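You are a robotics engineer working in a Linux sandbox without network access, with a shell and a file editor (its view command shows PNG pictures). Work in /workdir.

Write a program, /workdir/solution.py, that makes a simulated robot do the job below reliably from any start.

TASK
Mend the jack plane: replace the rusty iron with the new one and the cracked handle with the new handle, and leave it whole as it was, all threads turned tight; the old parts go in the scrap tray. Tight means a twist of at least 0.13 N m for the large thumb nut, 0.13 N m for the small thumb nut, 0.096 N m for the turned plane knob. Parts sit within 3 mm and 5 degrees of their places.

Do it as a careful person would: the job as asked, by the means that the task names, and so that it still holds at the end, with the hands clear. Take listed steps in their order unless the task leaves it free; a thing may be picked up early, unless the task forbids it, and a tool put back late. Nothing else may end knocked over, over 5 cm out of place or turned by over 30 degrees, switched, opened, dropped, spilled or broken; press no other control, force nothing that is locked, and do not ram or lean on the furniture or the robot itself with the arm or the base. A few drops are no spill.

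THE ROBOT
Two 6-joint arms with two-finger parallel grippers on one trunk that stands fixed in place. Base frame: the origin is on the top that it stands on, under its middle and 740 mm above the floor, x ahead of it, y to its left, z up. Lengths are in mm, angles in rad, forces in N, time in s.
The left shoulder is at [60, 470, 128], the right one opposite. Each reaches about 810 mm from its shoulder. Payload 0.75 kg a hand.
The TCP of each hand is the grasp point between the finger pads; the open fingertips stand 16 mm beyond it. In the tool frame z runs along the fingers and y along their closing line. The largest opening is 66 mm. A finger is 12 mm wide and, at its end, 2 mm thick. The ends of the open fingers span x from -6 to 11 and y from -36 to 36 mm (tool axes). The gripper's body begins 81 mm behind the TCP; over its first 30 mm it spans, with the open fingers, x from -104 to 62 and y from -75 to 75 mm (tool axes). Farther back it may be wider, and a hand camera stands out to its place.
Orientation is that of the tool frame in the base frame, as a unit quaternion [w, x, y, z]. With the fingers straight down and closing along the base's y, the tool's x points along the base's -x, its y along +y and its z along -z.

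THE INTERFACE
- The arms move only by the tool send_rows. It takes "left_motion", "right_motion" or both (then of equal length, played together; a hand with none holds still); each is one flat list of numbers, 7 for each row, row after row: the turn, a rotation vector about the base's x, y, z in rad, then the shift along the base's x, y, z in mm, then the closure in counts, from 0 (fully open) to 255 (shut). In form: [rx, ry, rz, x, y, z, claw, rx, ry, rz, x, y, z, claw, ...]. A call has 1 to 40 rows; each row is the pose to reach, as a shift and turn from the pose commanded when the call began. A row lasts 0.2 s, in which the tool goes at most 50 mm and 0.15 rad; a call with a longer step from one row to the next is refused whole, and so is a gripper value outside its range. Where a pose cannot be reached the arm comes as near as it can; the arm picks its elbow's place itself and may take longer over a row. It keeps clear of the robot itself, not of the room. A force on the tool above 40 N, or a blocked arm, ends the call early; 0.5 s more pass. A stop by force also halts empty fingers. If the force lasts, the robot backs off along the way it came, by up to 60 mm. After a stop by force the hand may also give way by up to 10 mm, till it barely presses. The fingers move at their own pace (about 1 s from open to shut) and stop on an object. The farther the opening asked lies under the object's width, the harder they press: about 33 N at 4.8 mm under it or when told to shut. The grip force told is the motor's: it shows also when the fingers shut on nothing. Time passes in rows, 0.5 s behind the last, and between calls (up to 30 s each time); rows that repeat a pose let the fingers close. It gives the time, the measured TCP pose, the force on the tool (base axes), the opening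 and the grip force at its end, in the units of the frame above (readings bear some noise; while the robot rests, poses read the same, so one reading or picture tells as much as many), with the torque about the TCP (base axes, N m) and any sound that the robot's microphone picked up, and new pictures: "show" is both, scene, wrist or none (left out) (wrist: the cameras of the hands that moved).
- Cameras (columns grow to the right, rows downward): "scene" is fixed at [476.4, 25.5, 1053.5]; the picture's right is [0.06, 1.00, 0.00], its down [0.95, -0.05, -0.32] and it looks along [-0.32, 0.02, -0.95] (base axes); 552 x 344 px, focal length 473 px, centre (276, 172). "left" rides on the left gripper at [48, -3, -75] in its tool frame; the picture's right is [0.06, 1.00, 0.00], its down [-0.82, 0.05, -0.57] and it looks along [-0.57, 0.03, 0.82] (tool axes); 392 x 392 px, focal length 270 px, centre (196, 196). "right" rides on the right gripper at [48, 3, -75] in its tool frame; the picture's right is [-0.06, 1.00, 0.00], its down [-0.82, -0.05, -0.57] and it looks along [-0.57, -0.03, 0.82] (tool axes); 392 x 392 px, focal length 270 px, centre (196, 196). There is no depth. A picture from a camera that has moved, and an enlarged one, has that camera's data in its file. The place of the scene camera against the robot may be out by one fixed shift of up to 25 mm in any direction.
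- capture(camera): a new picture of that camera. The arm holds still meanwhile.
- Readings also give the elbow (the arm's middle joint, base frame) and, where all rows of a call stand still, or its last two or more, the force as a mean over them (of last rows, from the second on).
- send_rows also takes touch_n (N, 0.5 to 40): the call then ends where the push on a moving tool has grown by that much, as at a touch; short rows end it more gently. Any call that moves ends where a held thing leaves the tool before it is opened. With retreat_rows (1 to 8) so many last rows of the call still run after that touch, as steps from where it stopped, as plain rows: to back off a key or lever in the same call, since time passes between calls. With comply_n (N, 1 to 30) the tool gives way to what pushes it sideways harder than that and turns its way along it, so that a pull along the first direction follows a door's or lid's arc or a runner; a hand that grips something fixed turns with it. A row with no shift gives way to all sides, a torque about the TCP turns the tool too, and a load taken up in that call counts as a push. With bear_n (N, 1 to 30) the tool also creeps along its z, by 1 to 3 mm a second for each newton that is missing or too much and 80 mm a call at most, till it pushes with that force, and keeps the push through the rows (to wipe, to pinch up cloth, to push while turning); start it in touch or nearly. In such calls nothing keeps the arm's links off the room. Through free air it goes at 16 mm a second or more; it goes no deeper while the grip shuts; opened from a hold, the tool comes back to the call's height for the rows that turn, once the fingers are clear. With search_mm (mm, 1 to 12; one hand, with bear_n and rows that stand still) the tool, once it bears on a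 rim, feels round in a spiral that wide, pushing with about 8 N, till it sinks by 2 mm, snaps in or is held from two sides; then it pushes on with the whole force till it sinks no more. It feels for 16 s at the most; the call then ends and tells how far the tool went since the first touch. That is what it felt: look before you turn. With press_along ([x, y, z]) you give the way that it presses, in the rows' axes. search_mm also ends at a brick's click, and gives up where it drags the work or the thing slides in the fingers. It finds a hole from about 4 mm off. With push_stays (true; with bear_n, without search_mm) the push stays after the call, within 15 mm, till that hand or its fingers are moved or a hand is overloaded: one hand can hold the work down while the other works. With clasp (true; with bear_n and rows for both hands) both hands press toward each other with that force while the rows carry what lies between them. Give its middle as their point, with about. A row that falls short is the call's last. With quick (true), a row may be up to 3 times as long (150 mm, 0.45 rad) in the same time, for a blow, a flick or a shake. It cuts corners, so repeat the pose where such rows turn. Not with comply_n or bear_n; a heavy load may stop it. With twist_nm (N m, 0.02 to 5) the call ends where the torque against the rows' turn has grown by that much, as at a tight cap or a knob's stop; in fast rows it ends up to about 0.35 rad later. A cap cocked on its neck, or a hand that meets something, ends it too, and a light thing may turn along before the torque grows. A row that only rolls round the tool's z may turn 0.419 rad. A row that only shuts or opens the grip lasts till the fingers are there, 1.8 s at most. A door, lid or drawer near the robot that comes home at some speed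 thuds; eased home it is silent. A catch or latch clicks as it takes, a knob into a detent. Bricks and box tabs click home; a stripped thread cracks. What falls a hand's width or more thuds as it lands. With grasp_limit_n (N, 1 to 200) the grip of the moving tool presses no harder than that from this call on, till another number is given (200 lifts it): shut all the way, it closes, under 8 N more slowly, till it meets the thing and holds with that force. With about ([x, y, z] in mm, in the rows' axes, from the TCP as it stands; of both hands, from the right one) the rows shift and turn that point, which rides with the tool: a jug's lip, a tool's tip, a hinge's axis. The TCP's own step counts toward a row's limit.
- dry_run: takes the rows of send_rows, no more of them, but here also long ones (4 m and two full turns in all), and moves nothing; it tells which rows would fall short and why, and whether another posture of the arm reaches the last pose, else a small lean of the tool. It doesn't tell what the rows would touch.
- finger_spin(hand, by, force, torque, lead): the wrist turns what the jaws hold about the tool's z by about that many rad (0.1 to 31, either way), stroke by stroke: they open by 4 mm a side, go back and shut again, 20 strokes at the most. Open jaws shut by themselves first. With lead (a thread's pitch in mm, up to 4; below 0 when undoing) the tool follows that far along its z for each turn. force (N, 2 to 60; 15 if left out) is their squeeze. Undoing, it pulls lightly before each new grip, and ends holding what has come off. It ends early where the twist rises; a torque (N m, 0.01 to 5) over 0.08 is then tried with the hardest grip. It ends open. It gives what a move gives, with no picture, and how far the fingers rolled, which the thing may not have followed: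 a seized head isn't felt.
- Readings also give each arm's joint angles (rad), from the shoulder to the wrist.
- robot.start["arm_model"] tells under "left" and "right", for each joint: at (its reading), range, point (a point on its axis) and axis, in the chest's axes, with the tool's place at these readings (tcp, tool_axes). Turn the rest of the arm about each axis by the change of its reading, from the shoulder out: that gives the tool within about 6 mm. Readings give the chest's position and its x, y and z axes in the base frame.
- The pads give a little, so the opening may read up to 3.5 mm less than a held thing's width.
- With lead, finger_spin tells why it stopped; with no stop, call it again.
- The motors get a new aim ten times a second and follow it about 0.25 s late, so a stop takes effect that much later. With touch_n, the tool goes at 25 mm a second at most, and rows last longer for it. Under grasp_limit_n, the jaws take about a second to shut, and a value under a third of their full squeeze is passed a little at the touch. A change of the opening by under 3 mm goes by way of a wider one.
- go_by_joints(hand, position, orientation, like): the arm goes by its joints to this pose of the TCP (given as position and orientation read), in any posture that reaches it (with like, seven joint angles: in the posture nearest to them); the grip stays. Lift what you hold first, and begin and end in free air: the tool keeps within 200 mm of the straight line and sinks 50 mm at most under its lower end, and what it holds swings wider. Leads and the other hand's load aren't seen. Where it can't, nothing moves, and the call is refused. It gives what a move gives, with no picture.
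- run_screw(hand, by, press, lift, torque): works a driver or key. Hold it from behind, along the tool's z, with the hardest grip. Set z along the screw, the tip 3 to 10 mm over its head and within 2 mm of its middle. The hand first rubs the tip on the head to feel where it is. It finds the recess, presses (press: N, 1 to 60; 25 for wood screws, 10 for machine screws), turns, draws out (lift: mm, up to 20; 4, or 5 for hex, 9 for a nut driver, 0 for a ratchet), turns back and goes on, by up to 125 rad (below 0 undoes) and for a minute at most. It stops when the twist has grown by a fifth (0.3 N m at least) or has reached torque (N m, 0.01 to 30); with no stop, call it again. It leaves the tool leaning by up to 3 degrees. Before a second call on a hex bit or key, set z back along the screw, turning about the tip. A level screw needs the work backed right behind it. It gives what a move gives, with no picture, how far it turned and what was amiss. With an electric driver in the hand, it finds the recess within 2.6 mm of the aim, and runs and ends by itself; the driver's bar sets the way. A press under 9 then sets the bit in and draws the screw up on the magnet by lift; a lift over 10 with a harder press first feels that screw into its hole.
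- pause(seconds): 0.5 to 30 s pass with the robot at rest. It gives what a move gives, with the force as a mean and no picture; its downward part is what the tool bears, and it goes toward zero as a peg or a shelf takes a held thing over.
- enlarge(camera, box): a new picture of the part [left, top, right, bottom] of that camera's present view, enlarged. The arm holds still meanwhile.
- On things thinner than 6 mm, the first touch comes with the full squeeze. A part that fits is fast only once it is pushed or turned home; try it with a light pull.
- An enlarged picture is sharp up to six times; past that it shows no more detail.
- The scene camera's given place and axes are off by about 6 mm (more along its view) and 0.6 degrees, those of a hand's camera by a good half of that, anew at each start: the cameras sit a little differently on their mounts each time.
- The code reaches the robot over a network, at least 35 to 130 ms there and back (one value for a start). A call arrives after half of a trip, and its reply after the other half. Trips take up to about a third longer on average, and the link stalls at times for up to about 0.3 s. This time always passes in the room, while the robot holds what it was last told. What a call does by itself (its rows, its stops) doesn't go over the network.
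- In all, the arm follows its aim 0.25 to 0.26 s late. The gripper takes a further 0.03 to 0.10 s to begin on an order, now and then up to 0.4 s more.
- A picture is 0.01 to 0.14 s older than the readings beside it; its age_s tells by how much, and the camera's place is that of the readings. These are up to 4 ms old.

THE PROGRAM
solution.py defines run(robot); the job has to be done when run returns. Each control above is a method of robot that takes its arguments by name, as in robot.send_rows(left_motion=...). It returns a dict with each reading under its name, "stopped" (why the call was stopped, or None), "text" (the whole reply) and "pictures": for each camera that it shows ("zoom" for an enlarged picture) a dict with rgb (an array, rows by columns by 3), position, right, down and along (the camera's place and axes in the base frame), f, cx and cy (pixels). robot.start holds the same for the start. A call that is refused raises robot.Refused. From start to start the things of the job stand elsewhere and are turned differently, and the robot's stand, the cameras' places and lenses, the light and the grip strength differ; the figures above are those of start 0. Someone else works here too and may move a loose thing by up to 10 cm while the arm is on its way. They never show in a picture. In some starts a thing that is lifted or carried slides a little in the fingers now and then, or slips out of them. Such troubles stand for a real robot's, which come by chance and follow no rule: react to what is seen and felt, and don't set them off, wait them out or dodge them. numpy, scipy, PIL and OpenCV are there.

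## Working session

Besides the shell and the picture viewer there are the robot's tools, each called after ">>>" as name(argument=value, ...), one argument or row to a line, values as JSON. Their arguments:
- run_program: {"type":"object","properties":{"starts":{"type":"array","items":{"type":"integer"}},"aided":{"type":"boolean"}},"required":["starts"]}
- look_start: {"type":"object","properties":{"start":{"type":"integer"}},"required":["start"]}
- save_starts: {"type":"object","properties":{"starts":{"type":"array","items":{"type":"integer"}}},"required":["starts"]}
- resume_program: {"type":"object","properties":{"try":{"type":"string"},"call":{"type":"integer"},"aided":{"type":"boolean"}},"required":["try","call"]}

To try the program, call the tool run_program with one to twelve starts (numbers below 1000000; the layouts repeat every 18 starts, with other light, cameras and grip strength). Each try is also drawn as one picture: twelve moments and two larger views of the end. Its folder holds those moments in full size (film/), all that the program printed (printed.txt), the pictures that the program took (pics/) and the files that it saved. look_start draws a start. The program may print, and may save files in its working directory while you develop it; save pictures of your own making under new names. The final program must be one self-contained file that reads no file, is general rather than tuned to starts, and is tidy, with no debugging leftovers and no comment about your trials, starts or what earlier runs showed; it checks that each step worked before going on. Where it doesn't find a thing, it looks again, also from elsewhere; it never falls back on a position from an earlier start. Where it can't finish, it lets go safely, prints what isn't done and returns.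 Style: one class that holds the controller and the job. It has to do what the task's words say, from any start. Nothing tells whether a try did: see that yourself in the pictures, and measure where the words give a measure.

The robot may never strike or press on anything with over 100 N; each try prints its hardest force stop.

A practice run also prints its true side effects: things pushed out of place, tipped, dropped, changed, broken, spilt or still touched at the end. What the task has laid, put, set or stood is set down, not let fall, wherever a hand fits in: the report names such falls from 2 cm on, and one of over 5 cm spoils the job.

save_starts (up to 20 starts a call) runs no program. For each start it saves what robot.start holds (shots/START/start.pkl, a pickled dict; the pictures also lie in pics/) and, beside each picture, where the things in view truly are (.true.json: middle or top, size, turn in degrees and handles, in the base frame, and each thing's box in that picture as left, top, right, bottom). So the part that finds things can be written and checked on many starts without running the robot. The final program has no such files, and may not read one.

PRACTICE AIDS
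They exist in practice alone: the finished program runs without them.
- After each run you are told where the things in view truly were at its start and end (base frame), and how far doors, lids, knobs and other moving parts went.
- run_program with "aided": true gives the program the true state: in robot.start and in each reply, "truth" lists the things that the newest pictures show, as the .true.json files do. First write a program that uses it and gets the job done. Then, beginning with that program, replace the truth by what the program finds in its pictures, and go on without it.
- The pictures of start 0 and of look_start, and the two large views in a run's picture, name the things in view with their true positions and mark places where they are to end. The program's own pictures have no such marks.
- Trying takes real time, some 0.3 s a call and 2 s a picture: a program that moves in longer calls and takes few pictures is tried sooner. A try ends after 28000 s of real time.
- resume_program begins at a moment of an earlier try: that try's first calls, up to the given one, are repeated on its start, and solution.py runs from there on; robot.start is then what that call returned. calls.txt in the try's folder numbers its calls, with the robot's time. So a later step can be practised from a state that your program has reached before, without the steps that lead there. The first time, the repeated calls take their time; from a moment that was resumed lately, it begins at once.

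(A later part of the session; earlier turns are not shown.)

View /tmp/m313.png

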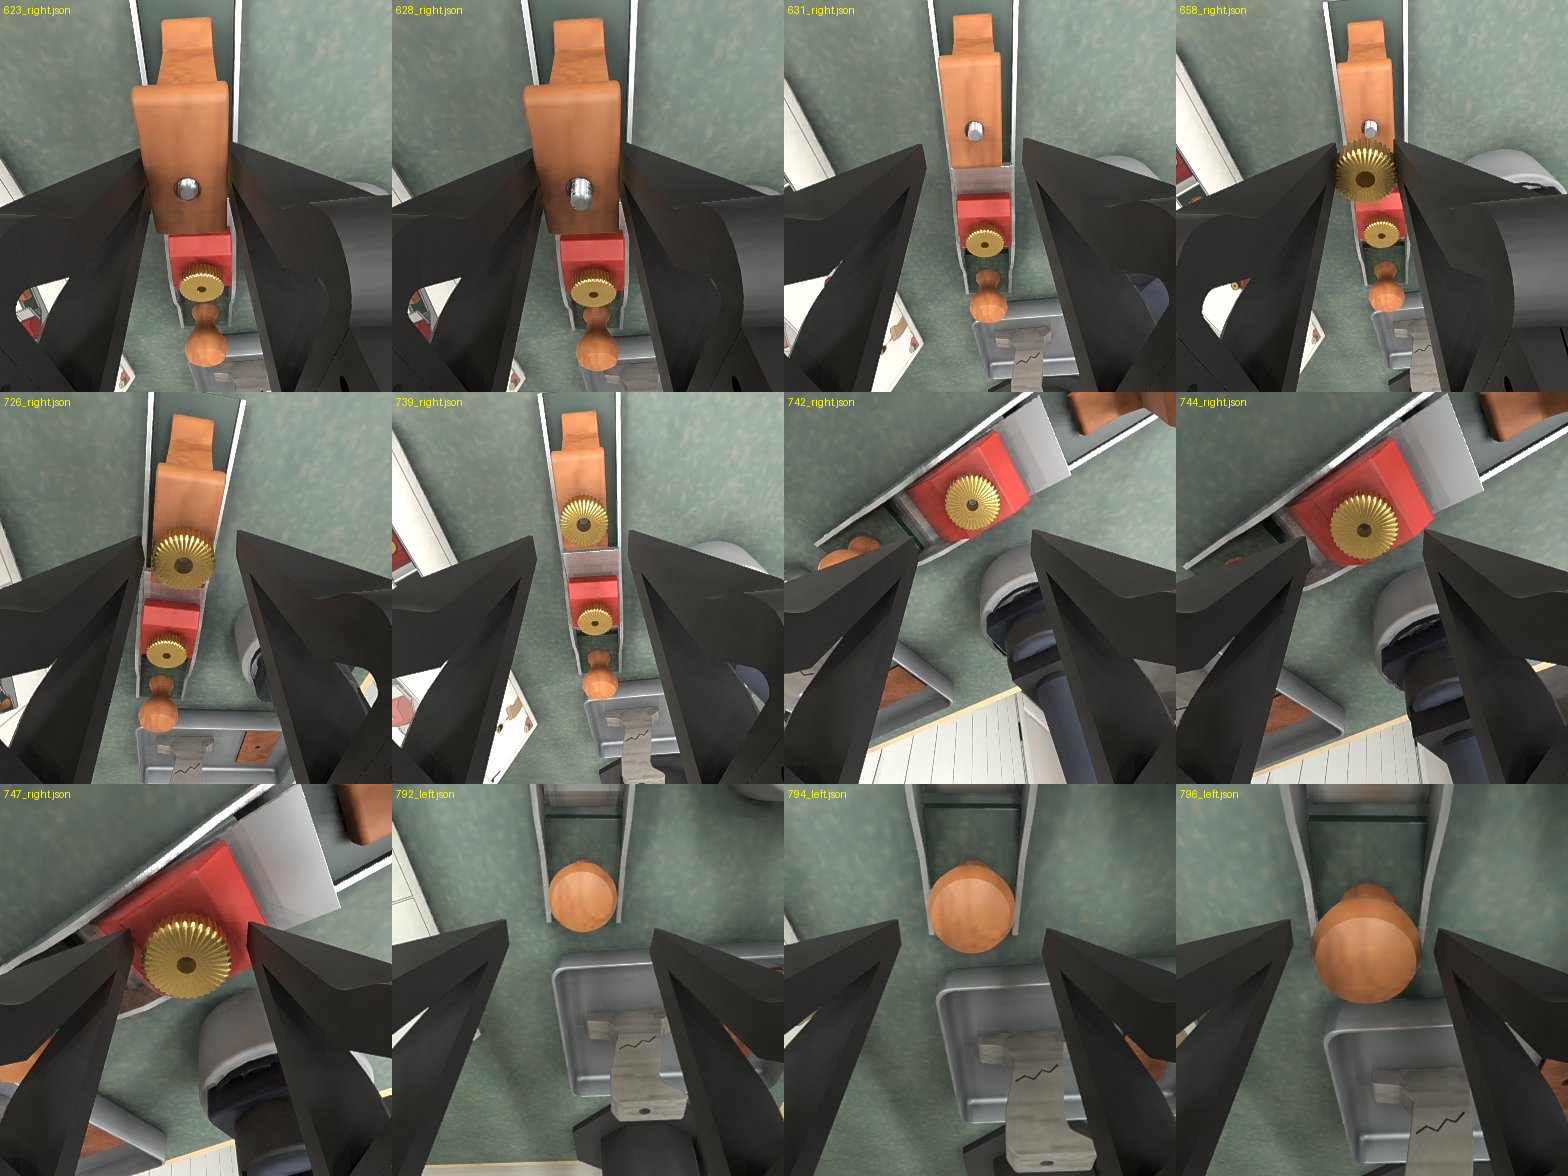

